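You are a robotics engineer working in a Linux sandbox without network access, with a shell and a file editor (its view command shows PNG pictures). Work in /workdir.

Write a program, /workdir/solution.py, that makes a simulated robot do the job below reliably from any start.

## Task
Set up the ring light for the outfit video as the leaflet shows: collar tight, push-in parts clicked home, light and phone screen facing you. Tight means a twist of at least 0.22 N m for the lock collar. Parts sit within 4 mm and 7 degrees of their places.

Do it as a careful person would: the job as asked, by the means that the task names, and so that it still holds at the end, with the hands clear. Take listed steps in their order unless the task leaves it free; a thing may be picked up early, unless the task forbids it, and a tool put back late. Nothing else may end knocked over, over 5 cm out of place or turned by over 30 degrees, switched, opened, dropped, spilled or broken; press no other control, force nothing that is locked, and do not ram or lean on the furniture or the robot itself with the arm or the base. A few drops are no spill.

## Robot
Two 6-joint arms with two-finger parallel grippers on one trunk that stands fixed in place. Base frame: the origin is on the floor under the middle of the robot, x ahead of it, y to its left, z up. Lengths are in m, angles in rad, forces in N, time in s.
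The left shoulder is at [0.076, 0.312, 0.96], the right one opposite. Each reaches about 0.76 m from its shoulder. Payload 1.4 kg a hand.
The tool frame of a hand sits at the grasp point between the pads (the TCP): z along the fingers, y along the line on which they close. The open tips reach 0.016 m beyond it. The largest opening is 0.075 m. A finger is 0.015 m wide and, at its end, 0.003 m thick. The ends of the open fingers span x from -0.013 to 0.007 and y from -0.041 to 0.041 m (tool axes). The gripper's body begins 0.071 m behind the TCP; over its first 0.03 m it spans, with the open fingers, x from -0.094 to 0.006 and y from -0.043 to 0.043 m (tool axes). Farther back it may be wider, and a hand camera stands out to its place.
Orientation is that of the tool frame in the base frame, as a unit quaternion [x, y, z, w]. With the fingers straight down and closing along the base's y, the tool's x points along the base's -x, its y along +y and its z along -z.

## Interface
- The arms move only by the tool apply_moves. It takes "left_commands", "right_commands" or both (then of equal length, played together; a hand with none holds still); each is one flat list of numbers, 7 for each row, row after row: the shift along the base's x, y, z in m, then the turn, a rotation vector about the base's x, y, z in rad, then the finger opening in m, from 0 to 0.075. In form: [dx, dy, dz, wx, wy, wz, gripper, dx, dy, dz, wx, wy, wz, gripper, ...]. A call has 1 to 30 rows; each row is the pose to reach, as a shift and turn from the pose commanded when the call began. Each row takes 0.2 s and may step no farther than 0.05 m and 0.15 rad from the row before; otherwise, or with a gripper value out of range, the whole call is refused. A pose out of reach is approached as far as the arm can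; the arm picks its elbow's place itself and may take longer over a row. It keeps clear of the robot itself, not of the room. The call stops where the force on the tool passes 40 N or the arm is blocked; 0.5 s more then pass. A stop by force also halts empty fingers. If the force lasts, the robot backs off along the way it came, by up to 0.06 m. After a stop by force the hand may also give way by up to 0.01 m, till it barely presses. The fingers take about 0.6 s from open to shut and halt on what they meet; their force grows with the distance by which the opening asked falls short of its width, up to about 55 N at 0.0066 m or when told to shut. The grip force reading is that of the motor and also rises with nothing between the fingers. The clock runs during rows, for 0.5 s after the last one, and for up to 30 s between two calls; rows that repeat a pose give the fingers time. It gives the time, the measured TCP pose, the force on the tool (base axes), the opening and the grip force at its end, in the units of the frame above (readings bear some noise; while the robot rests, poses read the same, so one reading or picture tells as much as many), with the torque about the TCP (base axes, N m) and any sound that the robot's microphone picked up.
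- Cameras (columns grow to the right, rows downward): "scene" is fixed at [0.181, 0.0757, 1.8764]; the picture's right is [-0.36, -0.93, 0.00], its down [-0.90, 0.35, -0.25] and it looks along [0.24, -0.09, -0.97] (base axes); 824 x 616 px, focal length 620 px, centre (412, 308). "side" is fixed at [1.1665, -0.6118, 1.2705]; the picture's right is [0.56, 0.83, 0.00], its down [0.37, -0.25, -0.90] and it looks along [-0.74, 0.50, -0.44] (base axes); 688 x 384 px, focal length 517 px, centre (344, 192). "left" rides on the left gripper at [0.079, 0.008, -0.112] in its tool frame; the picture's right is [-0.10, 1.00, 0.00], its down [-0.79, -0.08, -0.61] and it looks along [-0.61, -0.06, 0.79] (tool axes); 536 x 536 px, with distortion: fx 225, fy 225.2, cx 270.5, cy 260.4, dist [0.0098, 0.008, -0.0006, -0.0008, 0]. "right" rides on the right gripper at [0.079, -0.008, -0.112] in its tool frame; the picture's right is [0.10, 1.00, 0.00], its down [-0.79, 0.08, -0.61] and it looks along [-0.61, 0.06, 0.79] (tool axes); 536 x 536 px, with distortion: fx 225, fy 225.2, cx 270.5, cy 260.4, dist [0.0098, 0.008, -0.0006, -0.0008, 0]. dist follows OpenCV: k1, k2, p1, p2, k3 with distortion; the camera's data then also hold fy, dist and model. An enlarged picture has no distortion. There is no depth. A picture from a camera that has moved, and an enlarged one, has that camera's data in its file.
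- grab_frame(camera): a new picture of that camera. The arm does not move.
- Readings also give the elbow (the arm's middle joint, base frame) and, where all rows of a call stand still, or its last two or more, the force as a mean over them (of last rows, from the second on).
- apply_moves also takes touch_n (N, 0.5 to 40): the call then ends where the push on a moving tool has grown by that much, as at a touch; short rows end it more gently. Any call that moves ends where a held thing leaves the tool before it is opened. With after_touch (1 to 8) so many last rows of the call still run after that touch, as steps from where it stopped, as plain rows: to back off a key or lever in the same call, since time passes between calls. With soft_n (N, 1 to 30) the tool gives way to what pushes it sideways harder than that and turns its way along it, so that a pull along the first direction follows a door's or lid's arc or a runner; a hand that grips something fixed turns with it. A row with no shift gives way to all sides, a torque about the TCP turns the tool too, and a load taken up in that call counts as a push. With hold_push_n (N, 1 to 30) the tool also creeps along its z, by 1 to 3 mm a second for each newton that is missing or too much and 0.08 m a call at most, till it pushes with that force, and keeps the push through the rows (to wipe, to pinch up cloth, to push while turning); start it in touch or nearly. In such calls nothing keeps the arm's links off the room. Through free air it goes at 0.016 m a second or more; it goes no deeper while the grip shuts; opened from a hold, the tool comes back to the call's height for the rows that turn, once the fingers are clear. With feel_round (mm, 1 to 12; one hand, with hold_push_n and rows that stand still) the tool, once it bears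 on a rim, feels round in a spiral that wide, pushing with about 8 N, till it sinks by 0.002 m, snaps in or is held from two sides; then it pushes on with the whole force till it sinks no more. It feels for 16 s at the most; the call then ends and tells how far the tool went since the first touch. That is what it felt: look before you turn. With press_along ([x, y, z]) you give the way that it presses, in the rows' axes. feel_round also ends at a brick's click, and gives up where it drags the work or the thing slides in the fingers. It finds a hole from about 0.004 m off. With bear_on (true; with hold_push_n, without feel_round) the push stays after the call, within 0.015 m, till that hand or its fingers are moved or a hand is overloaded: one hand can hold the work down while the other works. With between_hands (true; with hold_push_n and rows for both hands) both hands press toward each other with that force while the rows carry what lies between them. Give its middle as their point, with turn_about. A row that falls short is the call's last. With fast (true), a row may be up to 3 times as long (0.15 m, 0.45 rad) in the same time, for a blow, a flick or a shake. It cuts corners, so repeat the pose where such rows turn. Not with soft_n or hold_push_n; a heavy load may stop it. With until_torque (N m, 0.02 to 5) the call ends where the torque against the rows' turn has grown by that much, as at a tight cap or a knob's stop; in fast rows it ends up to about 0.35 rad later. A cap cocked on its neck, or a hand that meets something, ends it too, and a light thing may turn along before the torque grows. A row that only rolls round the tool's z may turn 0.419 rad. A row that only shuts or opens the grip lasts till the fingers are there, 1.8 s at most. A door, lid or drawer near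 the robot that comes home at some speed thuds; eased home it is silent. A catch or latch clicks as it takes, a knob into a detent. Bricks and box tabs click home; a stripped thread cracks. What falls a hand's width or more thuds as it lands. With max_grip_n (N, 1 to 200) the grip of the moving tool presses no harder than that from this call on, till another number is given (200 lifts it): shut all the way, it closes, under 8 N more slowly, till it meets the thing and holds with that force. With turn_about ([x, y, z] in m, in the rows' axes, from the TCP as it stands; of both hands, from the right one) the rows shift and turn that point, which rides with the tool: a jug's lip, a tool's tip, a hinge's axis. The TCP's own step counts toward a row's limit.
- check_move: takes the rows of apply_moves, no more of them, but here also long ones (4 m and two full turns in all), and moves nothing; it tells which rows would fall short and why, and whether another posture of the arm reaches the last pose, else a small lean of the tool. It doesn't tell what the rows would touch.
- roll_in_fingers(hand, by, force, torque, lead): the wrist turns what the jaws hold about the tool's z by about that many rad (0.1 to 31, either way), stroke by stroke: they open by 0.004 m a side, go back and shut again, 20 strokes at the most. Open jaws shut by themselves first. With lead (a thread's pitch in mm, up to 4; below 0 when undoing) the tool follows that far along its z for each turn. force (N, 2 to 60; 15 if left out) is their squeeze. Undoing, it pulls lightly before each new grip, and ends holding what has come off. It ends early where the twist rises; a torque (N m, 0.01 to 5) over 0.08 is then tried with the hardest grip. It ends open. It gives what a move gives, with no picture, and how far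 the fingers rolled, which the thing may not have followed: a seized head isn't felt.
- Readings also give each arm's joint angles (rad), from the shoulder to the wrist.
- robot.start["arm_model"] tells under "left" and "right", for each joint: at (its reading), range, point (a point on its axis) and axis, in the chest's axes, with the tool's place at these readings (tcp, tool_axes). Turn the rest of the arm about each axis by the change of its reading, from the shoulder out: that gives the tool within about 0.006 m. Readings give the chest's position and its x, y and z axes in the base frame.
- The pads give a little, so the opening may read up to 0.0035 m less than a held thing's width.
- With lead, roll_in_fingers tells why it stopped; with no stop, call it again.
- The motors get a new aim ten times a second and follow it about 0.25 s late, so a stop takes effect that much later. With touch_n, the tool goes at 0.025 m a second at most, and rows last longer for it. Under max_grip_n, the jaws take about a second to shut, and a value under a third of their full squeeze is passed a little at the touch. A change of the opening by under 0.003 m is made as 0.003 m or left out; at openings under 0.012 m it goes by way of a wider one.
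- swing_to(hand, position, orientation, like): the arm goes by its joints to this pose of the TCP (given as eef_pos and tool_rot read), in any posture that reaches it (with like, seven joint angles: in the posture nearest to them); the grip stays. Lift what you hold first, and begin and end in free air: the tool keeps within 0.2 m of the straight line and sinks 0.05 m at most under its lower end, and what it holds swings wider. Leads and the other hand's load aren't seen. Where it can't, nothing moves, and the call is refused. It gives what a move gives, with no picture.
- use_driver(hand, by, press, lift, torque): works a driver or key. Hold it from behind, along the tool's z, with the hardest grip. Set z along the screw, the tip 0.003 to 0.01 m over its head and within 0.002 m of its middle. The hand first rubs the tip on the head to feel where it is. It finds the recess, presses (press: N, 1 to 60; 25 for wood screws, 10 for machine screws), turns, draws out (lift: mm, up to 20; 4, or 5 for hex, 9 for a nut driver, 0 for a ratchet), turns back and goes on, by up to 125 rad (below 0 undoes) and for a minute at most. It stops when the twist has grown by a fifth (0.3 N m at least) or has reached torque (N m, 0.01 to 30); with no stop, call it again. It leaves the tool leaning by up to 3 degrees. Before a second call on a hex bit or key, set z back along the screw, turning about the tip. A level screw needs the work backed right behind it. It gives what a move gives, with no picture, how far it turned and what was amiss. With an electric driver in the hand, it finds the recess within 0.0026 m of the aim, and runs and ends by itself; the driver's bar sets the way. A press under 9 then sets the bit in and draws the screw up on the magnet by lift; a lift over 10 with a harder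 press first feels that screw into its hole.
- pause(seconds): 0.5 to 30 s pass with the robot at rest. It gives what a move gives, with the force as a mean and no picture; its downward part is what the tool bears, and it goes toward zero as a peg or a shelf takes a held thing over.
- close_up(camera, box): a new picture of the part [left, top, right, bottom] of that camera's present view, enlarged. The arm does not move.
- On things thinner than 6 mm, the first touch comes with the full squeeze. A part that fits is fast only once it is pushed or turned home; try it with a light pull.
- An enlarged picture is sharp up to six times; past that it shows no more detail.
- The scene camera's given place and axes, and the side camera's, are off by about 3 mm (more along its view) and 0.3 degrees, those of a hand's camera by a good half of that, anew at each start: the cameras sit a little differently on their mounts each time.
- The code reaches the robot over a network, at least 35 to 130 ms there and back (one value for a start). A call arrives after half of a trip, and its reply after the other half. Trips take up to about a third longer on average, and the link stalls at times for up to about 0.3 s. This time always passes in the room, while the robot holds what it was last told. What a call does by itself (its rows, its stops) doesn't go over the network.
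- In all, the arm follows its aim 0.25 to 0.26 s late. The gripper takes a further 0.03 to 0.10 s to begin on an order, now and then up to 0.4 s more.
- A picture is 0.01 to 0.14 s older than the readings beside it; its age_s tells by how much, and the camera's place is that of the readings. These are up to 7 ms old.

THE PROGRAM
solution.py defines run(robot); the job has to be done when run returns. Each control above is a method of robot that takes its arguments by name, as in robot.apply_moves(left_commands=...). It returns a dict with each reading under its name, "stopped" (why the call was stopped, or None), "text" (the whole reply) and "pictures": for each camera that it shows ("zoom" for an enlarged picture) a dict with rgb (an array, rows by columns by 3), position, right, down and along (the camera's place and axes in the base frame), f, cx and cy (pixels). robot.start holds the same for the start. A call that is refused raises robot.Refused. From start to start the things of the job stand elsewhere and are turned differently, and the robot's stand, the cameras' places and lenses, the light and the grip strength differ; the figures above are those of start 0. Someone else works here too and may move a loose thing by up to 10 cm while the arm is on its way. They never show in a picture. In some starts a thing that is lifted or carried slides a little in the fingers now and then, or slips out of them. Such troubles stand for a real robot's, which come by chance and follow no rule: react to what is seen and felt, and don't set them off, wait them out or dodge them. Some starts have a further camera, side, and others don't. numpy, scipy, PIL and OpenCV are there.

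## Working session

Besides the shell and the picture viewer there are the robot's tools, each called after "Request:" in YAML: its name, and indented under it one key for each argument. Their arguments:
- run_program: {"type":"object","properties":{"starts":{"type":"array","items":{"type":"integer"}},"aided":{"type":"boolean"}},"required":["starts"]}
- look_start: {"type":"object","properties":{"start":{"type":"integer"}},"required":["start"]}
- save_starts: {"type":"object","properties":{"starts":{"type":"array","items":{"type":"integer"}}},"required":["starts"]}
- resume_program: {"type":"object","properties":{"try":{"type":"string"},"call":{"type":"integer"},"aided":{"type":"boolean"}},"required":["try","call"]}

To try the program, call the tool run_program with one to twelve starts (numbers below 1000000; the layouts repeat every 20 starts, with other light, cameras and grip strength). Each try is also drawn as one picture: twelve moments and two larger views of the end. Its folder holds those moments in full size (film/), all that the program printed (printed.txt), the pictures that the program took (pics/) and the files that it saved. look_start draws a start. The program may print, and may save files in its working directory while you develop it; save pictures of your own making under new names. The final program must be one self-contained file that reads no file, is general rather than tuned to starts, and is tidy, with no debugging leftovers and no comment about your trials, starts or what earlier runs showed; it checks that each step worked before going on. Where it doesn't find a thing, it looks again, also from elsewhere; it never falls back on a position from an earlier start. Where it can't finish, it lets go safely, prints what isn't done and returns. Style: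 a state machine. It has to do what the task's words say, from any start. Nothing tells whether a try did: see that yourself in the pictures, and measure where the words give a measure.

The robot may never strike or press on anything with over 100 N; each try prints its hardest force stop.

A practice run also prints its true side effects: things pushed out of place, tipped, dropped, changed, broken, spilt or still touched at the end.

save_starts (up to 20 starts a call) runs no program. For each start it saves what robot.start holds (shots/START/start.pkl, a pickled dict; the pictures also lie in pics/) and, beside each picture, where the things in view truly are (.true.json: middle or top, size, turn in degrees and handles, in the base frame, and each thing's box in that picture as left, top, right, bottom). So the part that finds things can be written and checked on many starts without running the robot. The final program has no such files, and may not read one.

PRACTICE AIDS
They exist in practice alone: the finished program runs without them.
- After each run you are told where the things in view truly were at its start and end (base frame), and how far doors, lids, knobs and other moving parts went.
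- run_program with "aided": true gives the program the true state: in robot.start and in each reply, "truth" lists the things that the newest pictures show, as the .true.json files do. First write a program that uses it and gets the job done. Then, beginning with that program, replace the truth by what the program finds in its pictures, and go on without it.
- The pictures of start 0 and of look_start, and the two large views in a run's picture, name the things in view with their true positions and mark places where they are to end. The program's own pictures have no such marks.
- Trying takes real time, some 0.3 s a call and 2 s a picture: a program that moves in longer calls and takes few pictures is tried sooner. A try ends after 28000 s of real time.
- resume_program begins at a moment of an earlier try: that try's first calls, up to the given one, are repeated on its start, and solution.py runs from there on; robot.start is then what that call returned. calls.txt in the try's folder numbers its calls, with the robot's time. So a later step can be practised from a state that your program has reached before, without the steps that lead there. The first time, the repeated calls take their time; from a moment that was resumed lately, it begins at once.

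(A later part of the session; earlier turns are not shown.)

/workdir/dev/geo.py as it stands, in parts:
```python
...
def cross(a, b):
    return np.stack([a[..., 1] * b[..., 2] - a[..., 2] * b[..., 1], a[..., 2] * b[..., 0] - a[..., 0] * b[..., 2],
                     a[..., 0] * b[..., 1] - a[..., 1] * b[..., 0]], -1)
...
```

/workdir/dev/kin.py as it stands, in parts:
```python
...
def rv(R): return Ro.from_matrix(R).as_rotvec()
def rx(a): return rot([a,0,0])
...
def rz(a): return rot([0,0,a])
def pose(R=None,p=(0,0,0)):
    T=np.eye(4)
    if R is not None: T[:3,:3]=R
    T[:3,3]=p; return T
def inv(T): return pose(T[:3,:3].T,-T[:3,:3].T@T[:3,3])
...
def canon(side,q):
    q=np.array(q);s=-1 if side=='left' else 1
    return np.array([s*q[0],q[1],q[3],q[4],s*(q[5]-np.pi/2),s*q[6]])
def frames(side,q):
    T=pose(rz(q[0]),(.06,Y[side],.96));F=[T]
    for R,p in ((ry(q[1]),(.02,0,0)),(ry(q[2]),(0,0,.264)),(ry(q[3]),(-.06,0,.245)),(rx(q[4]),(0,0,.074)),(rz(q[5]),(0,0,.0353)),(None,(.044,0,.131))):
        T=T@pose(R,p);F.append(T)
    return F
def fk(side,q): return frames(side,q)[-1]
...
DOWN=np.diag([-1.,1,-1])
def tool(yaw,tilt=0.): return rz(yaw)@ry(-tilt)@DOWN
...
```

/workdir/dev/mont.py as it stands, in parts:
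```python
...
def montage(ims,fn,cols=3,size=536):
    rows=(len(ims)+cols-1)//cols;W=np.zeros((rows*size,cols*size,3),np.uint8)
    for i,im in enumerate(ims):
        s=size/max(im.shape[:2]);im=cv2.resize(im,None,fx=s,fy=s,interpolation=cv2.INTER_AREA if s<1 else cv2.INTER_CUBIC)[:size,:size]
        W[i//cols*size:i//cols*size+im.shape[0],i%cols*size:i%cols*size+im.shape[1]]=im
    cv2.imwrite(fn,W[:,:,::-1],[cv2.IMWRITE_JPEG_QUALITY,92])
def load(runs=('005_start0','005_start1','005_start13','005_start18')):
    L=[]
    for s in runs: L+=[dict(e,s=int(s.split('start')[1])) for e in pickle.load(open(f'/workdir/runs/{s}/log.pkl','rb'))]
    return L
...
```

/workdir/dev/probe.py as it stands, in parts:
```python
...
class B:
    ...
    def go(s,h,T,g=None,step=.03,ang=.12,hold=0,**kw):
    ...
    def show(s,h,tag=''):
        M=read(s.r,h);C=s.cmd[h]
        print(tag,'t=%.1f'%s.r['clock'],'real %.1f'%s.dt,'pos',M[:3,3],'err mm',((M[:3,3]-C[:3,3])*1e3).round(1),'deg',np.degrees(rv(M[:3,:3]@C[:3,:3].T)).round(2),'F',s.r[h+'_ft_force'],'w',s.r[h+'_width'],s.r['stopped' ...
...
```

View /workdir/start0/pics/000_scene.png

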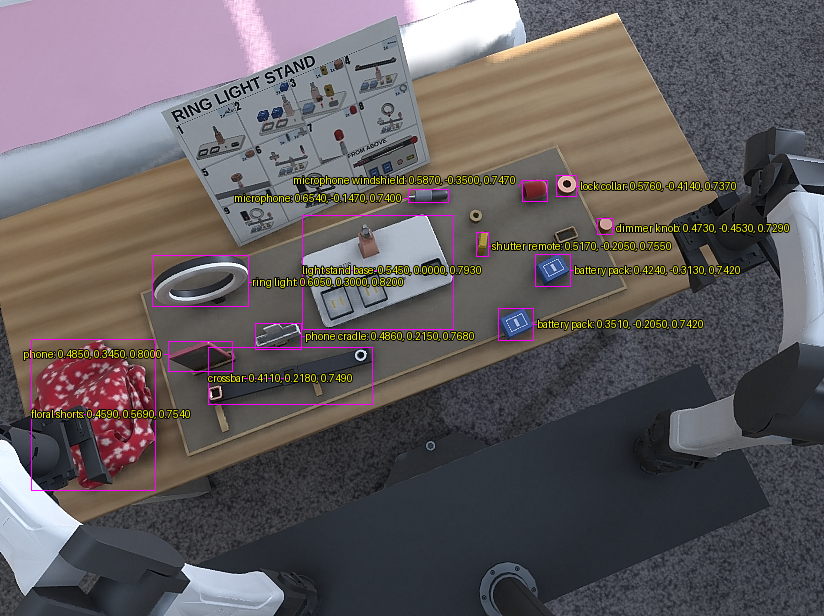

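View /workdir/start0/pics/000_side.png

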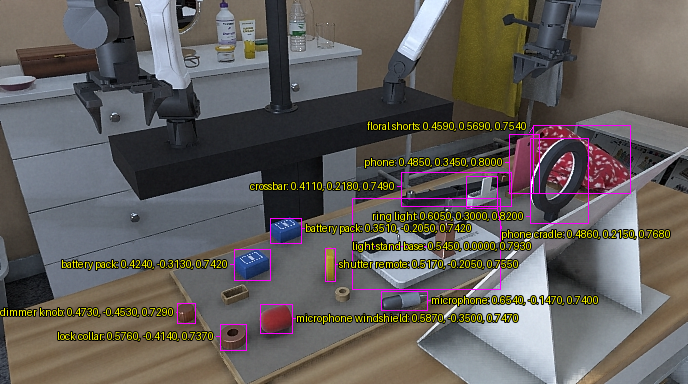

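```bash
cd /workdir; ls -la v runs runs/002* | head -100; cat dev/t3.py; cat dev/t2.py; cat solution.py
```

```text
runs:
total 48
drwxr-xr-x 12 agent agent 4096 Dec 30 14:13 .
drwxr-xr-x  8 agent agent 4096 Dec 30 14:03 ..
drwxr-xr-x  4 agent agent 4096 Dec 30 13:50 002_start0
drwxr-xr-x  3 agent agent 4096 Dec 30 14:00 003_start1
drwxr-xr-x  4 agent agent 4096 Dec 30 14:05 004_start0
drwxr-xr-x  4 agent agent 4096 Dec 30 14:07 005_start0
drwxr-xr-x  4 agent agent 4096 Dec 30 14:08 005_start1
drwxr-xr-x  4 agent agent 4096 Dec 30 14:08 005_start13
drwxr-xr-x  4 agent agent 4096 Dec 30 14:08 005_start18
drwxr-xr-x  4 agent agent 4096 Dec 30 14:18 006_start0
drwxr-xr-x  4 agent agent 4096 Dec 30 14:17 006_start15
drwxr-xr-x  4 agent agent 4096 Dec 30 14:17 006_start6

runs/002_start0:
total 7268
drwxr-xr-x  4 agent agent   4096 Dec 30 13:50 .
drwxr-xr-x 12 agent agent   4096 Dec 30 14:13 ..
-rw-r--r--  1 agent agent    189 Jan  1  1970 calls.txt
drwxr-xr-x  2 agent agent   4096 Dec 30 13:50 film
-rw-r--r--  1 agent agent 851821 Jan  1  1970 film.png
drwxr-xr-x  2 agent agent   4096 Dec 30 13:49 pics
-rw-r--r--  1 agent agent  10171 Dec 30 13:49 printed.txt
-rw-r--r--  1 agent agent    665 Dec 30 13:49 solution.py
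-rw-r--r--  1 agent agent 660145 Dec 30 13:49 z0.png
-rw-r--r--  1 agent agent 602195 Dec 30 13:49 z1.png
-rw-r--r--  1 agent agent 524153 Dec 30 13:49 z10.png
-rw-r--r--  1 agent agent 648801 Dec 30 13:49 z2.png
-rw-r--r--  1 agent agent 588589 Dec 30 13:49 z3.png
-rw-r--r--  1 agent agent 604523 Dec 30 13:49 z4.png
-rw-r--r--  1 agent agent 670255 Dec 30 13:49 z5.png
-rw-r--r--  1 agent agent 623261 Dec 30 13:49 z6.png
-rw-r--r--  1 agent agent 543801 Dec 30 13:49 z7.png
-rw-r--r--  1 agent agent 544715 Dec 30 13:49 z8.png
-rw-r--r--  1 agent agent 521369 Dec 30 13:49 z9.png

v:
total 3628
drwxr-xr-x 2 agent agent   4096 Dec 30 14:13 .
drwxr-xr-x 8 agent agent   4096 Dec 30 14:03 ..
-rw-r--r-- 1 agent agent 395470 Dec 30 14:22 a.jpg
-rw-r--r-- 1 agent agent 316181 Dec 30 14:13 b.jpg
-rw-r--r-- 1 agent agent 583456 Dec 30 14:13 c.jpg
-rw-r--r-- 1 agent agent 491528 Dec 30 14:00 m0.jpg
-rw-r--r-- 1 agent agent 449250 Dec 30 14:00 m1.jpg
-rw-r--r-- 1 agent agent 509345 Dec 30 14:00 m2.jpg
-rw-r--r-- 1 agent agent 456711 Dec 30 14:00 m3.jpg
-rw-r--r-- 1 agent agent 484755 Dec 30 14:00 m4.jpg
from mont import *
from scipy.optimize import least_squares
np.set_printoptions(precision=1,suppress=True,linewidth=190)
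D=pickle.load(open('armdata.pkl','rb'))
MASS=[(1,(0,0,.13),1.2),(2,(-.05,0,.12),1.0),(3,(.03,0,.06),.45),(4,(0,0,.02),.35),(5,(0,0,.03),.6)]
def grav(h,q):
    F=frames(h,q);ax=[F[j][:3,k] for j,k in enumerate((2,1,1,1,0,2))]
    return np.array([sum(np.cross(F[l][:3,:3]@c+F[l][:3,3]-F[j][:3,3],[0,0,-9.81*m])@ax[j] for l,c,m in MASS if l>=j) for j in range(6)])
for s in (0,6,15):
  for h in Y:
    d=[o for o in D if o['s']==s and o['h']==h and o['q']>.55]
    for o in d:
        qm=ik(h,o['M']);o['g']=grav(h,o['j']);o['Tt']=o['D']@o['M'];o['qm']=qm if qm is not None else o['j']
    print(s,h)
    for mode in (0,1,2):
        def res(x,raw=False):
            r=[]
            for o in d:
                dq=x[:6]*(mode>0)+x[18:24]*o['g']*(mode>1)
                T=pose(rot(x[9:12]),x[6:9])@fk(h,o['qm']+dq)@pose(rot(x[15:18]),x[12:15])
                r.append(np.r_[(T[:3,3]-o['Tt'][:3,3])*1e3,np.degrees(rv(T[:3,:3]@o['Tt'][:3,:3].T))*4])
            if raw: return np.array(r)
            return np.r_[np.ravel(r),x[:6]/.02,x[6:9]/.001,x[9:12]/.003,x[12:15]/.01,x[15:18]/.1,x[18:24]/.005]
        x=least_squares(res,np.zeros(24),loss='soft_l1').x;r=res(x,True)
        print('   ',mode,'rms mm',r[:,:3].std(0),'0.1deg',r[:,3:].std(0)*2.5,'tool',x[12:18]*1e3,'off',x[:6]*1e3,'flex',x[18:24]*1e3)
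    if s==0 and h=='left':
        # residual in joint space over the wiggles
        w=[(o,k) for k,o in enumerate(d) if o['name']=='wiggle'][:16]
        for (a,i),(b,k) in zip(w,w[1:]):
            Tt=b['Tt']@inv(pose(rot(x[15:18]),x[12:15]));qt=ik(h,inv(pose(rot(x[9:12]),x[6:9]))@Tt)
            if qt is not None: print((b['qm']-a['qm'])*1e3,(qt-b['qm']-x[:6]-x[18:24]*b['g'])*1e3,r[k])
from mont import *
from models0 import *
np.set_printoptions(precision=2,suppress=True,linewidth=170)
S=base(th=15,ch=2.5,cz=3,b1=-92,b2=-24,by=-36,px=42,dx=98,p1=73.2,p2=85,tw=9.25,sw=4.6,bx=23.6,bh=28.6,bw=2.9,bl=1.8,fz=10,fl=17.3,dz=15.6,dr=5,dhx=19.6,dhy=10.6,dw=2.9,dl=1.8,tr=7.5,p3=109)
out=[]
for s in (0,6,15):
    L=load([f'006_start{s}']);o=truth(s,'light stand base');T0=pose(rz(np.radians(o['yaw'])),[*o['centre'][:2],.729])
    for e in L:
        if e['name'] not in('base','wiggle'): continue
        v=View(e['pic']);c=np.array(o['centre']);best=None
        for a in (0,-.05,.05):
            r=fit_single(v,S,twist(np.r_[0,0,0,v.T[:3,2]*a],c)@T0,50,spread=(.02,.1))
            if best is None or r[1]>best[1]: best=r
            if best[1]>.55: break
        T,q,pts=best;T,q,pts=fit_single(v,S,T,6,spread=(.02,.1));D=T0@inv(T);M=read(e['r'],e['cam'])
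        out.append(dict(s=s,h=e['cam'],name=e['name'],q=q,M=M,D=D,cam=v.T,j=canon(e['cam'],e['r'][e['cam']+'_joint angles']),q0=e.get('q0'),qc=e.get('qc')))
pickle.dump(out,open('armdata.pkl','wb'));print(np.array([o['q'] for o in out]))
for s in (0,):
    St=pickle.load(open(f'/workdir/runs/006_start{s}/steps.pkl','rb'))
    for a,b in zip(St[:15],St[1:16]): print('dcmd',(b[2]-a[2])*1e3,'moved',(b[3]-a[3])*1e3,'err',(b[2]-b[3])*1e3)
import itertools
for s in (0,6,15):
    St=pickle.load(open(f'/workdir/runs/006_start{s}/steps.pkl','rb'))
    for key,g in itertools.groupby(St,key=lambda a:a[:2]):
        g=list(g);c=np.array([a[2] for a in g]);m=np.array([a[3] for a in g]);mv=np.diff(m,axis=0);er=(c-m)[1:]
        print(s,key,m[0],' | '.join('%5.1f±%.1f %5.1f±%.1f'%(*[f(er[mv[:,j]>.0025,j])*1e3 for f in(np.mean,np.std)],*[f(er[mv[:,j]<-.0025,j])*1e3 for f in(np.mean,np.std)]) for j in range(6)))
import sys,time,os
sys.path.insert(0,'/workdir/dev')
from probe import *
def run(robot):
    b=B(robot);tr={o['name']:np.array(o['centre']) for o in robot.start['truth']};rng=np.random.default_rng(int(robot.start['pictures']['scene']['f']))
    park={'left':pose(tool(.6,.3),(.25,.5,1.05)),'right':pose(tool(-.6,.3),(.25,-.5,1.05))}
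    for h in Y: b.go(h,park[h],step=.05)
    X=tr['light stand base']-[0,0,.03]
    sp=robot.start['pictures']['side'];h='right'
    if abs(sp['position'][0]-1.1665)<.01:
        P=np.array([.45,-.25,.93]);v=P-sp['position'];v/=np.linalg.norm(v);az=np.arctan2(v[1],v[0]);el=-np.arcsin(v[2])
        R0=rz(az)@ry(el)@DOWN
        for k,(R,g) in enumerate(((R0@rz(np.pi),.075),(R0@rz(np.pi),.02),(R0@rz(np.pi/2),.075),(R0@rz(np.pi/2),.0),(R0@rz(-np.pi/2),.075))):
            T=pose(R,P)
            if ik(h,T) is None: print('no',k);continue
            b.go(h,T,g,hold=4);b.show(h);shoot(b,'side',P-R[:,2]*.04,.16,'grip');shoot(b,'side',P-R[:,2]*.14,.38,'arm')
        for h in Y:
            b.go(h,pose(tool(0,.5),(.42,Y[h]*.3,.9)) if h=='right' else pose(tool(-.5,.5),(.42,.05,.92)))
            for g in (.075,.05,.03,.015,0):
                b.go(h,b.cmd[h],g,hold=5)
                for box in ([0,0,536,536],[170,150,370,350]):
                    b.log.append(dict(name='own',cam=h,pic=robot.close_up(camera=h,box=box)['pictures']['zoom'],r={k:v for k,v in b.r.items() if k!='pictures'}))
            b.go(h,park[h],.075,step=.05)
    steps=[]
    for h in Y:
        az0=np.arctan2(X[1]-Y[h],X[0]-.06);n=0
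        while n<22:
            T=look_pose(h,X,az0+rng.uniform(-1.4,1.4),rng.uniform(.4,1.4),rng.uniform(.22,.36),rng.uniform(0,.5))
            if ik(h,T) is None or T[2,3]<.935: continue
            q=ik(h,T)
            if q[2]<.55 or abs(q[5])>1.9: continue
            n+=1;q0=ik(h,b.cmd[h]);b.go(h,T,step=.05,ang=.149)
            if np.linalg.norm(read(b.r,h)[:3,3]-T[:3,3])>.03: print('off');b.cmd[h]=read(b.r,h);continue
            shoot(b,h,X,.33,'base');b.log[-1].update(q0=q0,qc=q)
            if n%7==0:
                for k in range(16):
                    q2=q+rng.normal(size=6)*[.012,.012,.015,.025,.025,.025]*(1 if k%2 else .5)
                    if ik(h,fk(h,q2)) is None: continue
                    b.go(h,fk(h,q2));steps.append((h,n,q2,canon(h,b.r[h+'_joint angles']),read(b.r,h)))
                    if k%2: shoot(b,h,X,.33,'wiggle')
        b.go(h,park[h],step=.05)
    shoot(b,'scene',X,.3,'basescene')
    pickle.dump(b.log,open('log.pkl','wb'));pickle.dump(steps,open('steps.pkl','wb'))
```

```bash
cd /workdir; cat > dev/t1.py <<'E'
from mont import *
L=load(('005_start0',))
print([(i,e['name'],e['cam']) for i,e in enumerate(L)])
E
cd dev; python t1.py; cat ../runs/002_start0/solution.py; ls ../runs/004_start0
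```

```text
[(0, 'light stand base', 'scene'), (1, 'light stand base', 'side'), (2, 'shutter remote', 'scene'), (3, 'shutter remote', 'side'), (4, 'crossbar', 'scene'), (5, 'crossbar', 'side'), (6, 'phone', 'scene'), (7, 'phone', 'side'), (8, 'battery pack', 'scene'), (9, 'battery pack', 'side'), (10, 'dimmer knob', 'scene'), (11, 'dimmer knob', 'side'), (12, 'lock collar', 'scene'), (13, 'lock collar', 'side'), (14, 'ring light', 'scene'), (15, 'ring light', 'side'), (16, 'phone cradle', 'scene'), (17, 'phone cradle', 'side'), (18, 'microphone', 'scene'), (19, 'microphone', 'side'), (20, 'microphone windshield', 'scene'), (21, 'microphone windshield', 'side'), (22, 'light stand base', 'right'), (23, 'shutter remote', 'right'), (24, 'shutter remote', 'right'), (25, 'shutter remote', 'right'), (26, 'crossbar', 'left'), (27, 'crossbar', 'left'), (28, 'crossbar', 'left'), (29, 'phone', 'left'), (30, 'phone', 'left'), (31, 'phone', 'left'), (32, 'battery pack', 'right'), (33, 'battery pack', 'right'), (34, 'battery pack', 'right'), (35, 'dimmer knob', 'right'), (36, 'dimmer knob', 'right'), (37, 'dimmer knob', 'right'), (38, 'lock collar', 'right'), (39, 'lock collar', 'right'), (40, 'lock collar', 'right'), (41, 'ring light', 'left'), (42, 'phone cradle', 'left'), (43, 'phone cradle', 'left'), (44, 'phone cradle', 'left'), (45, 'microphone', 'right'), (46, 'microphone windshield', 'right'), (47, 'microphone windshield', 'right'), (48, 'microphone windshield', 'right')]
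import numpy as np, pickle
from PIL import Image
def run(robot):
    s=robot.start
    print({k:v for k,v in s.items() if k!='pictures'})
    i=0
    for box in ([150,10,440,250],[160,70,270,180],[230,40,340,150],[300,10,420,130],[190,140,300,250],[260,110,370,220],[330,80,440,190],[295,200,465,335],[140,240,310,410],[460,160,630,345],[200,320,380,440]):
        r=robot.close_up(camera='scene',box=box)
        Image.fromarray(r['pictures']['zoom']['rgb']).save(f'z{i}.png'); i+=1
        print({k:v for k,v in r['pictures']['zoom'].items() if k!='rgb'}, r['pictures']['zoom']['rgb'].shape, r.get('clock'))
    print({k:v for k,v in r.items() if k!='pictures'})
calls.txt
film
film.png
pics
printed.txt
solution.py
```

View /workdir/runs/002_start0/z0.png

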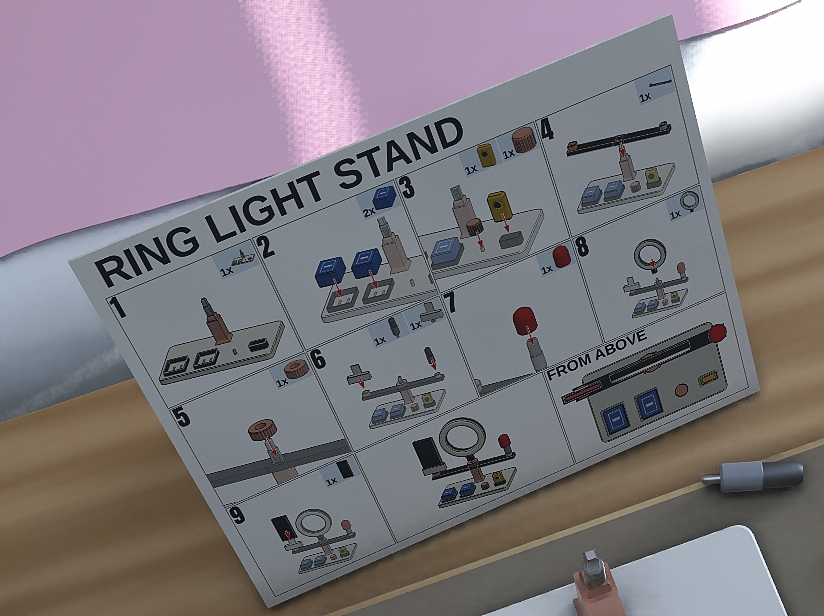

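```bash
cd /workdir/dev; cat > t1.py <<'E'
from mont import *
L=load(('005_start0',))
ims=[(255*(L[i]['pic']['rgb']/255.)**.7).astype('u1') for i in (22,23,27,30,33,36,39,41,43,45,47,48)]
montage(ims,'../v/a.jpg',4,400)
E
python t1.py; python - <<'E'
import json
for s in range(20):
    t=json.load(open(f'/workdir/shots/{s}/pics/000_scene.true.json'))
    if s==0: print(t)
    print(s,' | '.join('%s %.0f,%.0f,%.0f y%s t%s'%(o['name'].split()[-1][:5],*[1e3*c for c in o['centre']],o.get('yaw'),o.get('tilt')) for o in sorted(t['things'],key=lambda o:o['name']) if o['name'] not in('floral shorts',)))
E
```

```text
{'time_s': 0.0, 'things': [{'name': 'light stand base', 'centre': [0.545, 0.0, 0.793], 'size': [0.26, 0.15, 0.129], 'yaw': -90.0, 'tilt': 0, 'foot_top_z': [0.729, 0.858], 'box': [302, 215, 453, 329]}, {'name': 'shutter remote', 'centre': [0.517, -0.205, 0.755], 'size': [0.032, 0.014, 0.052], 'yaw': 151.0, 'tilt': 0, 'foot_top_z': [0.729, 0.781], 'box': [476, 232, 488, 256]}, {'name': 'crossbar', 'centre': [0.411, 0.218, 0.749], 'size': [0.302, 0.032, 0.026], 'yaw': -97.0, 'tilt': 3, 'foot_top_z': [0.729, 0.768], 'box': [208, 347, 372, 404]}, {'name': 'phone', 'centre': [0.485, 0.345, 0.8], 'size': [0.07, 0.008, 0.142], 'yaw': -90.0, 'tilt': 0, 'foot_top_z': [0.729, 0.871], 'box': [168, 341, 232, 371]}, {'name': 'battery pack', 'centre': [0.351, -0.205, 0.742], 'size': [0.04, 0.05, 0.027], 'yaw': -176.0, 'tilt': 0, 'foot_top_z': [0.729, 0.756], 'box': [498, 308, 533, 340]}, {'name': 'battery pack', 'centre': [0.424, -0.313, 0.742], 'size': [0.04, 0.05, 0.027], 'yaw': 6.0, 'tilt': 0, 'foot_top_z': [0.729, 0.756], 'box': [535, 254, 570, 286]}, {'name': 'dimmer knob', 'centre': [0.473, -0.453, 0.729], 'size': [0.026, 0.026, 0.019], 'yaw': 111.0, 'tilt': 0, 'foot_top_z':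 [0.72, 0.739], 'box': [597, 218, 612, 234]}, {'name': 'lock collar', 'centre': [0.576, -0.414, 0.737], 'size': [0.038, 0.038, 0.016], 'yaw': 168.0, 'tilt': 0, 'foot_top_z': [0.729, 0.745], 'box': [556, 175, 576, 196]}, {'name': 'ring light', 'centre': [0.605, 0.3, 0.82], 'size': [0.16, 0.023, 0.183], 'yaw': -90.0, 'tilt': 0, 'foot_top_z': [0.729, 0.912], 'box': [152, 255, 248, 306]}, {'name': 'phone cradle', 'centre': [0.486, 0.215, 0.768], 'size': [0.079, 0.018, 0.078], 'yaw': -90.0, 'tilt': 0, 'foot_top_z': [0.729, 0.807], 'box': [255, 323, 301, 349]}, {'name': 'microphone', 'centre': [0.654, -0.147, 0.74], 'size': [0.022, 0.022, 0.078], 'yaw': -107.0, 'tilt': 90, 'foot_top_z': [0.729, 0.751], 'box': [408, 189, 448, 202]}, {'name': 'microphone windshield', 'centre': [0.587, -0.35, 0.747], 'size': [0.036, 0.036, 0.044], 'yaw': -20.0, 'tilt': 90, 'foot_top_z': [0.729, 0.765], 'box': [522, 180, 547, 201]}, {'name': 'floral shorts', 'centre': [0.459, 0.569, 0.754], 'corners': [[0.608, 0.531, 0.722], [0.583, 0.65, 0.723], [0.354, 0.624, 0.721], [0.385, 0.476, 0.754]], 'top_z': 0.835, 'own_corners': [[0.449, 0.523, 0.721], [0.578, 0.532, 0.721], [0.578, 0.636, 0.725], [0.429, 0.662, 0.722]], 'lies_open': 0.18, 'neck': [0.535, 0.589, 0.721], 'box': [31, 339, 155, 490]}]}
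0 pack 351,-205,742 y-176.0 t0 | pack 424,-313,742 y6.0 t0 | cross 411,218,749 y-97.0 t3 | knob 473,-453,729 y111.0 t0 | base 545,0,793 y-90.0 t0 | colla 576,-414,737 y168.0 t0 | micro 654,-147,740 y-107.0 t90 | winds 587,-350,747 y-20.0 t90 | phone 485,345,800 y-90.0 t0 | cradl 486,215,768 y-90.0 t0 | light 605,300,820 y-90.0 t0 | remot 517,-205,755 y151.0 t0
1 pack 351,-491,742 y-118.0 t0 | pack 361,-422,742 y-5.0 t0 | board 503,-113,731 y-89.0 t0 | cross 317,194,737 y91.0 t17 | knob 515,-319,738 y-176.0 t0 | base 469,-177,793 y172.0 t0 | colla 554,-497,737 y-78.0 t0 | micro 501,-540,740 y142.0 t90 | winds 373,-340,747 y131.0 t90 | phone 479,232,800 y-89.0 t0 | cradl 481,102,768 y-89.0 t0 | light 600,189,820 y-89.0 t0 | remot 732,-355,727 y121.0 t90
2 pack 416,-253,742 y-175.0 t0 | pack 402,-356,742 y80.0 t0 | board 517,-39,731 y-93.0 t0 | cross 363,24,745 y75.0 t14 | knob 326,-347,734 y-30.0 t30 | base 568,-28,793 y84.0 t0 | colla 509,-483,736 y127.0 t28 | micro 697,-260,731 y29.0 t90 | winds 530,-343,747 y-74.0 t90 | phone 515,307,800 y-93.0 t0 | cradl 509,177,768 y-93.0 t0 | light 633,256,820 y-93.0 t0 | remot 518,-270,755 y30.0 t0
3 pack 331,-356,740 y-2.0 t22 | pack 472,-361,742 y51.0 t0 | board 498,-85,731 y-89.0 t0 | cross 372,122,749 y111.0 t3 | knob 644,-452,738 y-16.0 t0 | base 462,-145,793 y170.0 t0 | colla 361,-458,737 y-106.0 t0 | micro 416,-522,740 y154.0 t90 | winds 637,-308,747 y170.0 t90 | phone 471,259,800 y-89.0 t0 | cradl 474,129,768 y-89.0 t0 | light 592,217,820 y-89.0 t0 | remot 530,-460,755 y-169.0 t0
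4 pack 414,-451,740 y54.0 t14 | pack 497,-357,742 y101.0 t0 | board 455,0,731 y-90.0 t0 | cross 338,123,748 y107.0 t2 | knob 265,-186,729 y-138.0 t0 | base 495,0,793 y-90.0 t0 | colla 331,-390,737 y-89.0 t0 | micro 611,-158,740 y170.0 t90 | winds 595,-288,747 y113.0 t90 | phone 435,345,800 y-90.0 t0 | cradl 436,215,768 y-90.0 t0 | light 555,300,820 y-90.0 t0 | remot 327,-320,755 y-30.0 t0
5 pack 455,-293,742 y-123.0 t0 | pack 565,-528,742 y-173.0 t0 | board 545,-148,731 y-90.0 t0 | cross 382,54,742 y-91.0 t0 | knob 467,-505,738 y-50.0 t0 | base 585,-148,793 y-90.0 t0 | colla 564,-391,737 y167.0 t0 | micro 516,-310,740 y-165.0 t90 | winds 634,-513,747 y108.0 t90 | phone 525,197,800 y-90.0 t0 | cradl 525,67,768 y-90.0 t0 | light 645,152,820 y-90.0 t0 | remot 581,-307,755 y82.0 t0
6 pack 426,-543,742 y-65.0 t0 | pack 569,-336,742 y-51.0 t0 | board 505,-150,731 y-90.0 t0 | cross 396,147,750 y98.0 t0 | knob 373,-290,738 y-55.0 t0 | base 545,-150,793 y-90.0 t0 | colla 441,-372,737 y-115.0 t0 | micro 654,-502,740 y-95.0 t90 | winds 569,-426,747 y-3.0 t90 | phone 485,195,800 y-90.0 t0 | cradl 486,65,768 y-90.0 t0 | light 605,150,820 y-90.0 t0 | remot 494,-429,755 y-27.0 t0
7 pack 471,-198,742 y-168.0 t0 | pack 472,-399,742 y60.0 t0 | board 546,5,731 y-90.0 t0 | cross 380,299,744 y-79.0 t16 | knob 388,-170,738 y-94.0 t0 | base 514,8,793 y25.0 t0 | colla 598,-309,737 y177.0 t0 | micro 505,-452,735 y12.0 t78 | winds 659,-264,747 y-97.0 t89 | phone 525,349,800 y-90.0 t0 | cradl 526,219,768 y-90.0 t0 | light 645,305,820 y-90.0 t0 | remot 742,-155,747 y-178.0 t54
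8 pack 518,-183,742 y42.0 t0 | pack 447,-488,733 y-25.0 t0 | board 500,5,731 y-91.0 t0 | cross 371,308,750 y-92.0 t0 | knob 312,-152,729 y129.0 t0 | base 540,4,793 y-91.0 t0 | colla 383,-363,737 y33.0 t0 | micro 642,-214,740 y0.0 t90 | winds 595,-374,747 y-137.0 t90 | phone 488,350,800 y-91.0 t0 | cradl 486,220,768 y-91.0 t0 | light 608,303,820 y-91.0 t0 | remot 653,-258,755 y67.0 t0
9 pack 465,-191,742 y19.0 t0 | pack 354,-396,742 y166.0 t0 | board 489,-5,731 y-90.0 t0 | cross 365,265,750 y-90.0 t0 | knob 478,-332,738 y91.0 t0 | base 550,63,792 y1.0 t1 | colla 579,-144,737 y128.0 t0 | micro 561,-382,740 y177.0 t90 | winds 615,-492,738 y157.0 t89 | phone 467,340,800 y-90.0 t0 | cradl 468,210,768 y-90.0 t0 | light 587,296,820 y-90.0 t0 | remot 342,-333,755 y-171.0 t0
10 pack 321,-305,738 y3.0 t16 | pack 654,-255,742 y10.0 t0 | board 505,-50,731 y-90.0 t0 | cross 414,3,746 y96.0 t2 | knob 386,-203,738 y149.0 t0 | base 545,-50,793 y-90.0 t0 | colla 460,-378,737 y178.0 t0 | micro 508,-473,740 y151.0 t90 | winds 389,-258,747 y-69.0 t90 | phone 485,295,800 y-90.0 t0 | cradl 486,165,768 y-90.0 t0 | light 605,250,820 y-90.0 t0 | remot 570,-394,755 y36.0 t0
11 pack 686,-267,739 y113.0 t12 | pack 513,-308,742 y-178.0 t0 | board 505,0,731 y-90.0 t0 | cross 322,283,733 y89.0 t0 | knob 653,-204,738 y-158.0 t0 | base 506,-62,793 y-18.0 t0 | colla 549,-394,737 y-122.0 t0 | micro 316,-258,731 y111.0 t90 | winds 456,-520,738 y66.0 t89 | phone 485,345,800 y-90.0 t0 | cradl 486,215,768 y-90.0 t0 | light 605,300,820 y-90.0 t0 | remot 438,-209,755 y170.0 t0
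12 pack 528,-334,742 y176.0 t0 | pack 423,-251,742 y-145.0 t0 | board 517,-82,731 y-89.0 t0 | cross 392,186,750 y-89.0 t0 | knob 521,-250,738 y119.0 t0 | base 490,-114,793 y-1.0 t0 | colla 563,-424,737 y-44.0 t0 | micro 336,-422,731 y-175.0 t90 | winds 528,-552,738 y-166.0 t89 | phone 493,262,800 y-89.0 t0 | cradl 495,132,768 y-89.0 t0 | light 614,219,820 y-89.0 t0 | remot 674,-446,755 y-144.0 t0
13 pack 504,-221,742 y174.0 t0 | pack 350,-342,742 y-152.0 t0 | board 461,9,731 y-87.0 t0 | cross 327,274,750 y-87.0 t0 | knob 571,-219,738 y30.0 t0 | base 503,-53,793 y10.0 t0 | colla 314,-130,737 y129.0 t0 | micro 494,-331,740 y57.0 t90 | winds 633,-313,746 y83.0 t87 | phone 426,353,800 y-87.0 t0 | cradl 432,223,768 y-87.0 t0 | light 548,314,820 y-87.0 t0 | remot 438,-408,755 y7.0 t0
14 pack 376,-298,742 y-49.0 t0 | pack 625,-151,742 y90.0 t0 | board 515,47,731 y-92.0 t0 | cross 415,296,750 y-83.0 t0 | knob 415,-368,738 y65.0 t0 | base 515,-21,793 y-8.0 t0 | colla 559,-341,737 y6.0 t0 | micro 563,-495,731 y121.0 t90 | winds 538,-275,747 y-124.0 t90 | phone 507,393,800 y-92.0 t0 | cradl 503,263,768 y-92.0 t0 | light 625,344,820 y-92.0 t0 | remot 419,-207,755 y54.0 t0
15 pack 612,-272,742 y149.0 t0 | pack 427,-492,742 y-91.0 t0 | board 456,-65,731 y-89.0 t0 | cross 337,28,747 y82.0 t2 | knob 448,-319,738 y74.0 t0 | base 496,-64,793 y-89.0 t0 | colla 277,-252,732 y154.0 t14 | micro 340,-363,740 y-2.0 t90 | winds 404,-382,747 y68.0 t90 | phone 428,280,800 y-89.0 t0 | cradl 431,150,768 y-89.0 t0 | light 549,237,820 y-89.0 t0 | remot 606,-432,755 y43.0 t0
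16 pack 337,-159,742 y-4.0 t0 | pack 377,-387,742 y-10.0 t0 | board 458,8,731 y-88.0 t0 | cross 415,438,742 y-3.0 t0 | knob 496,-173,738 y27.0 t0 | base 504,57,793 y-172.0 t0 | colla 540,-404,737 y169.0 t0 | micro 342,-280,740 y79.0 t90 | winds 489,-353,747 y-67.0 t89 | phone 428,353,800 y-88.0 t0 | cradl 432,223,768 y-88.0 t0 | light 550,311,820 y-88.0 t0 | remot 483,-265,755 y17.0 t0
17 pack 577,-508,738 y-87.0 t17 | pack 448,-202,742 y176.0 t0 | cross 433,220,750 y-90.0 t0 | knob 366,-324,729 y151.0 t0 | base 492,-43,792 y-178.0 t1 | colla 725,-266,735 y-148.0 t25 | micro 715,-330,740 y-16.0 t90 | winds 454,-420,747 y-50.0 t90 | phone 535,295,800 y-90.0 t0 | cradl 536,165,768 y-90.0 t0 | light 655,250,820 y-90.0 t0 | remot 672,-389,755 y-83.0 t0
18 pack 592,-476,742 y52.0 t0 | pack 474,-413,742 y163.0 t0 | board 495,-96,731 y-89.0 t0 | cross 419,15,742 y-87.0 t0 | knob 315,-320,733 y93.0 t88 | base 535,-96,793 y-89.0 t0 | colla 411,-502,737 y112.0 t0 | micro 533,-275,740 y-35.0 t90 | winds 449,-272,747 y144.0 t90 | phone 470,248,800 y-89.0 t0 | cradl 472,118,768 y-89.0 t0 | light 591,205,820 y-89.0 t0 | remot 762,-326,746 y-93.0 t0
19 pack 657,-132,742 y-3.0 t0 | pack 594,-407,742 y110.0 t0 | board 505,0,731 y-90.0 t0 | cross 318,127,733 y92.0 t0 | knob 355,-299,738 y-74.0 t0 | base 523,12,793 y7.0 t0 | colla 510,-485,728 y100.0 t0 | micro 629,-291,740 y96.0 t90 | winds 550,-175,747 y173.0 t90 | phone 485,345,800 y-90.0 t0 | cradl 486,215,768 y-90.0 t0 | light 605,300,820 y-90.0 t0 | remot 506,-413,755 y-66.0 t0
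```

View /workdir/v/a.jpg

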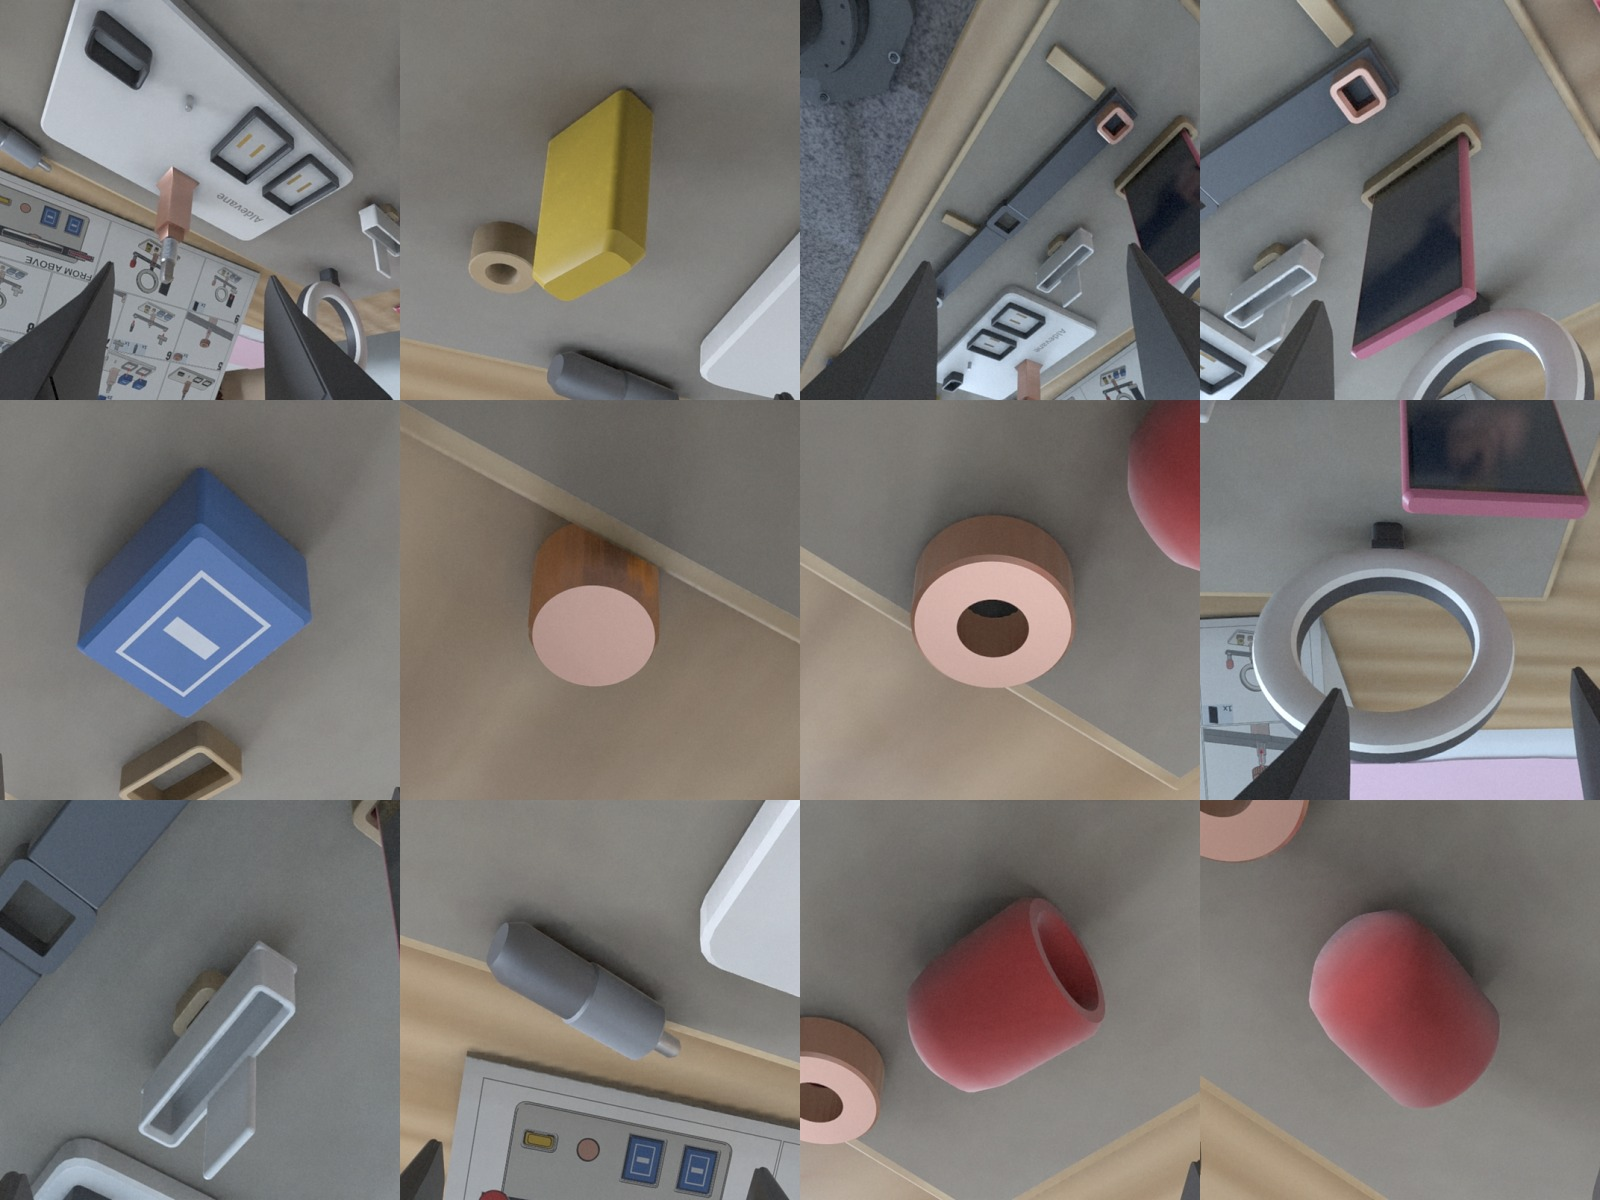

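```bash
cd /workdir/dev; cat > t1.py <<'E'
from mont import *
np.set_printoptions(precision=3,suppress=True,linewidth=170)
def jac(h,q):
    F=frames(h,q);p=F[-1][:3,3];ax=[F[j][:3,k] for j,k in enumerate((2,1,1,1,0,2))]
    return np.array([np.r_[np.cross(a,p-F[j][:3,3]),a] for j,a in enumerate(ax)]).T
for s in (0,6,15):
    L=load([f'006_start{s}']);St=pickle.load(open(f'/workdir/runs/006_start{s}/steps.pkl','rb'))
    for h in Y:
        E=[];Tq=[]
        for e in L:
            if e['name']!='wiggle' or e['cam']!=h: continue
            q=canon(h,e['r'][h+'_joint angles'])
            m=[a for a in St if a[0]==h and np.allclose(a[3],q)]
            if not m or q[2]<.9: continue
            E.append(m[0][2]-q);Tq.append(jac(h,q).T@np.r_[e['r'][h+'_ft_force'],e['r'][h+'_ft_torque']])
        E=np.array(E);Tq=np.array(Tq)
        if len(E)>5: print(s,h,len(E),' | '.join('K %.1f b %.2f r %.2f'%(*np.polyfit(E[:,j],Tq[:,j],1),np.corrcoef(E[:,j],Tq[:,j])[0,1]) for j in range(6)))
print(L[5]['r']['text'])
for s in range(20):
    r=pickle.load(open(f'/workdir/shots/{s}/start.pkl','rb'))
    o=[]
    for h in Y:
        T=fk(h,canon(h,r[h+'_joint angles']));p=r['pictures'][h];M=inv(T)@pose(np.c_[p['right'],p['down'],p['along']],p['position'])
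        o.append(np.r_[(T[:3,3]-r[h+'_eef_pos'])*1e3,M[:3,3]*1e3,np.degrees(rv(M[:3,:3]))].round(1))
    if s<6: print(s,r['chest position'],*o)
print({k:v for k,v in p.items() if k!='rgb'}); print(r.keys())
E
python t1.py
```

```text
0 left 16 K -29.9 b 0.16 r -0.31 | K -12.6 b 0.22 r -0.23 | K -25.8 b 0.03 r -0.21 | K -21.6 b -0.13 r -0.36 | K 1.3 b -0.07 r 0.09 | K -4.3 b 0.01 r -0.36
0 right 16 K 9.9 b -0.09 r 0.06 | K -18.3 b -0.02 r -0.35 | K -62.4 b -0.20 r -0.40 | K -24.9 b 0.00 r -0.23 | K -11.5 b -0.02 r -0.66 | K -5.9 b -0.02 r -0.23
6 left 8 K -42.9 b 0.02 r -0.41 | K 15.4 b 0.27 r 0.20 | K -78.2 b -0.04 r -0.62 | K 8.8 b -0.01 r 0.12 | K -4.7 b 0.00 r -0.49 | K -8.1 b 0.02 r -0.41
6 right 24 K -16.4 b 0.04 r -0.07 | K -13.4 b 0.06 r -0.37 | K -62.8 b -0.13 r -0.37 | K -10.2 b 0.07 r -0.37 | K -3.4 b -0.02 r -0.19 | K -9.2 b -0.07 r -0.34
15 left 16 K -46.7 b -0.07 r -0.48 | K -13.2 b 0.16 r -0.14 | K -57.3 b 0.09 r -0.37 | K -23.4 b 0.19 r -0.31 | K -5.8 b 0.00 r -0.35 | K -6.1 b -0.02 r -0.33
15 right 24 K -45.4 b 0.01 r -0.31 | K -7.4 b 0.18 r -0.14 | K -71.2 b 0.15 r -0.53 | K -15.9 b 0.09 r -0.18 | K -8.8 b -0.01 r -0.52 | K -4.0 b -0.00 r -0.18
clock: 14.7
left_eef_pos: [0.3968, 0.0268, 0.9685]
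left_tool_rot: [0.325, 0.843, -0.154, 0.401]
left_ft_force: [3.3, -0.9, 1.0]
left_ft_torque: [-0.06, -0.02, -0.1]
left_width: 0.075
left_grasp_force: 0.1
left_joint angles: [0.665, 0.049, 0.0, 2.04, 0.166, 1.517, -0.045]
left_elbow: [0.0861, 0.28, 1.2241]
right_eef_pos: [0.2467, -0.4969, 1.0494]
right_tool_rot: [0.294, 0.945, -0.046, 0.139]
right_ft_force: [-1.1, 2.1, -1.3]
right_ft_torque: [0.02, 0.06, -0.03]
right_width: 0.075
right_grasp_force: 0.0
right_joint angles: [-0.812, -0.07, 0.0, 1.604, 1.319, 1.517, -0.201]
right_elbow: [0.061, -0.3011, 1.223]
left joints allow a turn about the tool's z of: [2.094, -2.094]
chest position: [-0.0, -0.0001, 0.9599]
chest axes: [[1.0, 0.0, 0.0], [0.0, 1.0, 0.0], [0.0, 0.0, 1.0]]
0 [0.0, -0.0, 0.9601] [  -0.3    0.2   -0.3   78.7    8.1 -112.8  -28.4  -31.4   91.8] [  -0.1    0.1   -0.3   77.5   -8.5 -113.   -30.6  -27.7   81.1]
1 [-0.0, 0.0001, 0.9602] [  -0.5   -0.3   -0.2   78.4    8.2 -112.3  -28.6  -31.3   91.7] [   0.2   -0.1   -0.1   78.1   -8.9 -113.   -30.6  -27.7   81.2]
2 [-0.0001, -0.0002, 0.9599] [  -0.1    0.2    0.1   79.6    7.2 -112.1  -28.4  -31.4   91.8] [  -0.2    0.2   -0.1   78.3   -6.3 -113.1  -30.6  -27.8   81.1]
3 [0.0, -0.0, 0.9599] [   0.2   -0.1    0.    79.     6.9 -112.2  -28.4  -31.2   91.8] [  -0.     0.3    0.    80.3   -7.4 -112.9  -30.6  -27.8   81.1]
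4 [0.0001, -0.0003, 0.9599] [  -0.3    0.1   -0.1   79.3    7.3 -112.4  -28.4  -31.3   91.7] [   0.1   -0.2   -0.2   79.6   -6.2 -112.9  -30.5  -27.7   81. ]
5 [-0.0001, -0.0, 0.96] [  -0.2    0.     0.1   79.6    7.  -112.3  -28.5  -31.4   91.8] [   0.2   -0.2    0.3   79.4   -5.9 -113.1  -30.6  -27.5   81.2]
{'position': array([ 0.201, -0.444,  1.067]), 'right': array([-0.092,  0.996,  0.004]), 'down': array([0.792, 0.071, 0.606]), 'along': array([ 0.603,  0.059, -0.795]), 'f': 225.0, 'cx': 270.5, 'cy': 260.4, 'fy': 225.2, 'dist': array([ 0.01 ,  0.008, -0.001, -0.001,  0.   ]), 'model': 'radial', 'age_s': 0.044}
dict_keys(['stopped', 'text', 'clock', 'left_eef_pos', 'left_tool_rot', 'left_ft_force', 'left_ft_torque', 'left_width', 'left_grasp_force', 'left_joint angles', 'left_elbow', 'right_eef_pos', 'right_tool_rot', 'right_ft_force', 'right_ft_torque', 'right_width', 'right_grasp_force', 'right_joint angles', 'right_elbow', 'chest position', 'chest axes', 'pictures', 'arm_model'])
```

```bash
cd /workdir; python - <<'E'
import sys;sys.path.insert(0,'dev')
from mont import *
L=load(['006_start0']);print({k:v for k,v in L[30]['pic'].items() if k!='rgb'})
E
cat > solution.py <<'E'
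import sys,time,os
sys.path.insert(0,'/workdir/dev')
from probe import *
def run(robot):
    b=B(robot);out=[]
    def rec(h,tag):
        out.append((tag,h,b.cmd[h].copy(),{k:v for k,v in b.r.items() if k!='pictures'}))
    park={'left':pose(tool(.6,.3),(.25,.5,1.05)),'right':pose(tool(-.6,.3),(.25,-.5,1.05))}
    h='right';P=np.array([.40,-.06,.729])
    b.go('left',park['left'],step=.05)
    for k,R in enumerate((tool(.6,0),tool(.6,.5),rz(.6)@rx(.6)@DOWN)):
        p=P-R[:,2]*.016
        b.go(h,pose(R,p+[0,0,.15]),0.,step=.05);b.go(h,pose(R,p+[0,0,.03]));rec(h,('up',k))
        for dz in (.015,0,-.015,-.03,-.045,-.06,-.045,-.03,0,.03):
            b.go(h,pose(R,p+[0,0,dz]),step=.008,hold=3);rec(h,('press',k,dz));b.show(h,'dz %.3f'%dz)
            if b.r['stopped']: break
    R=tool(.6,.3);p=P-R[:,2]*.016
    b.go(h,pose(R,p+[0,0,.04]));b.show(h,'above')
    C=b.cmd[h].copy()
    b.go(h,pose(R,p+[0,0,-.04]),step=.01,touch_n=3);b.show(h,'touch');print(b.r['text'].split('clock')[0]);rec(h,'touch')
    r=robot.apply_moves(right_commands=[0,0,0,0,0,0,0]*3);print('still',r['right_eef_pos'],r['right_ft_force'])
    r=robot.apply_moves(right_commands=[0,0,.02,0,0,0,0,0,0,.04,0,0,0,0]);print('up 40',r['right_eef_pos'],r['right_ft_force'])
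    r=robot.apply_moves(right_commands=[0,0,-.015,0,0,0,0,0,0,-.03,0,0,0,0]);print('down 30',r['right_eef_pos'],r['right_ft_force'])
    for f in (5,15,25):
        r=robot.apply_moves(right_commands=[0,0,0,0,0,0,0]*15,hold_push_n=f,press_along=[0,0,-1]);print('hold',f,r['clock'],r['right_eef_pos'],r['right_ft_force'],r['stopped'],r['text'].split('clock')[0],[x for x in r['text'].split('\n') if ':' not in x])
    r=robot.apply_moves(right_commands=[0,0,.02,0,0,0,0,0,0,.04,0,0,0,0]);print('up 40',r['right_eef_pos'],r['right_ft_force'])
    r=robot.apply_moves(right_commands=[0,0,.02,0,0,0,0,0,0,.04,0,0,0,0]);print('up 40',r['right_eef_pos'],r['right_ft_force'])
    pickle.dump(out,open('press.pkl','wb'))
E
```

```text
{'position': array([0.4844, 0.2184, 0.9899]), 'right': array([0.9749, 0.2172, 0.0494]), 'down': array([ 0.0325, -0.3582,  0.9331]), 'along': array([ 0.2203, -0.908 , -0.3562]), 'f': 474.7, 'cx': 267.6, 'cy': 479.2, 'age_s': 0.036}
```

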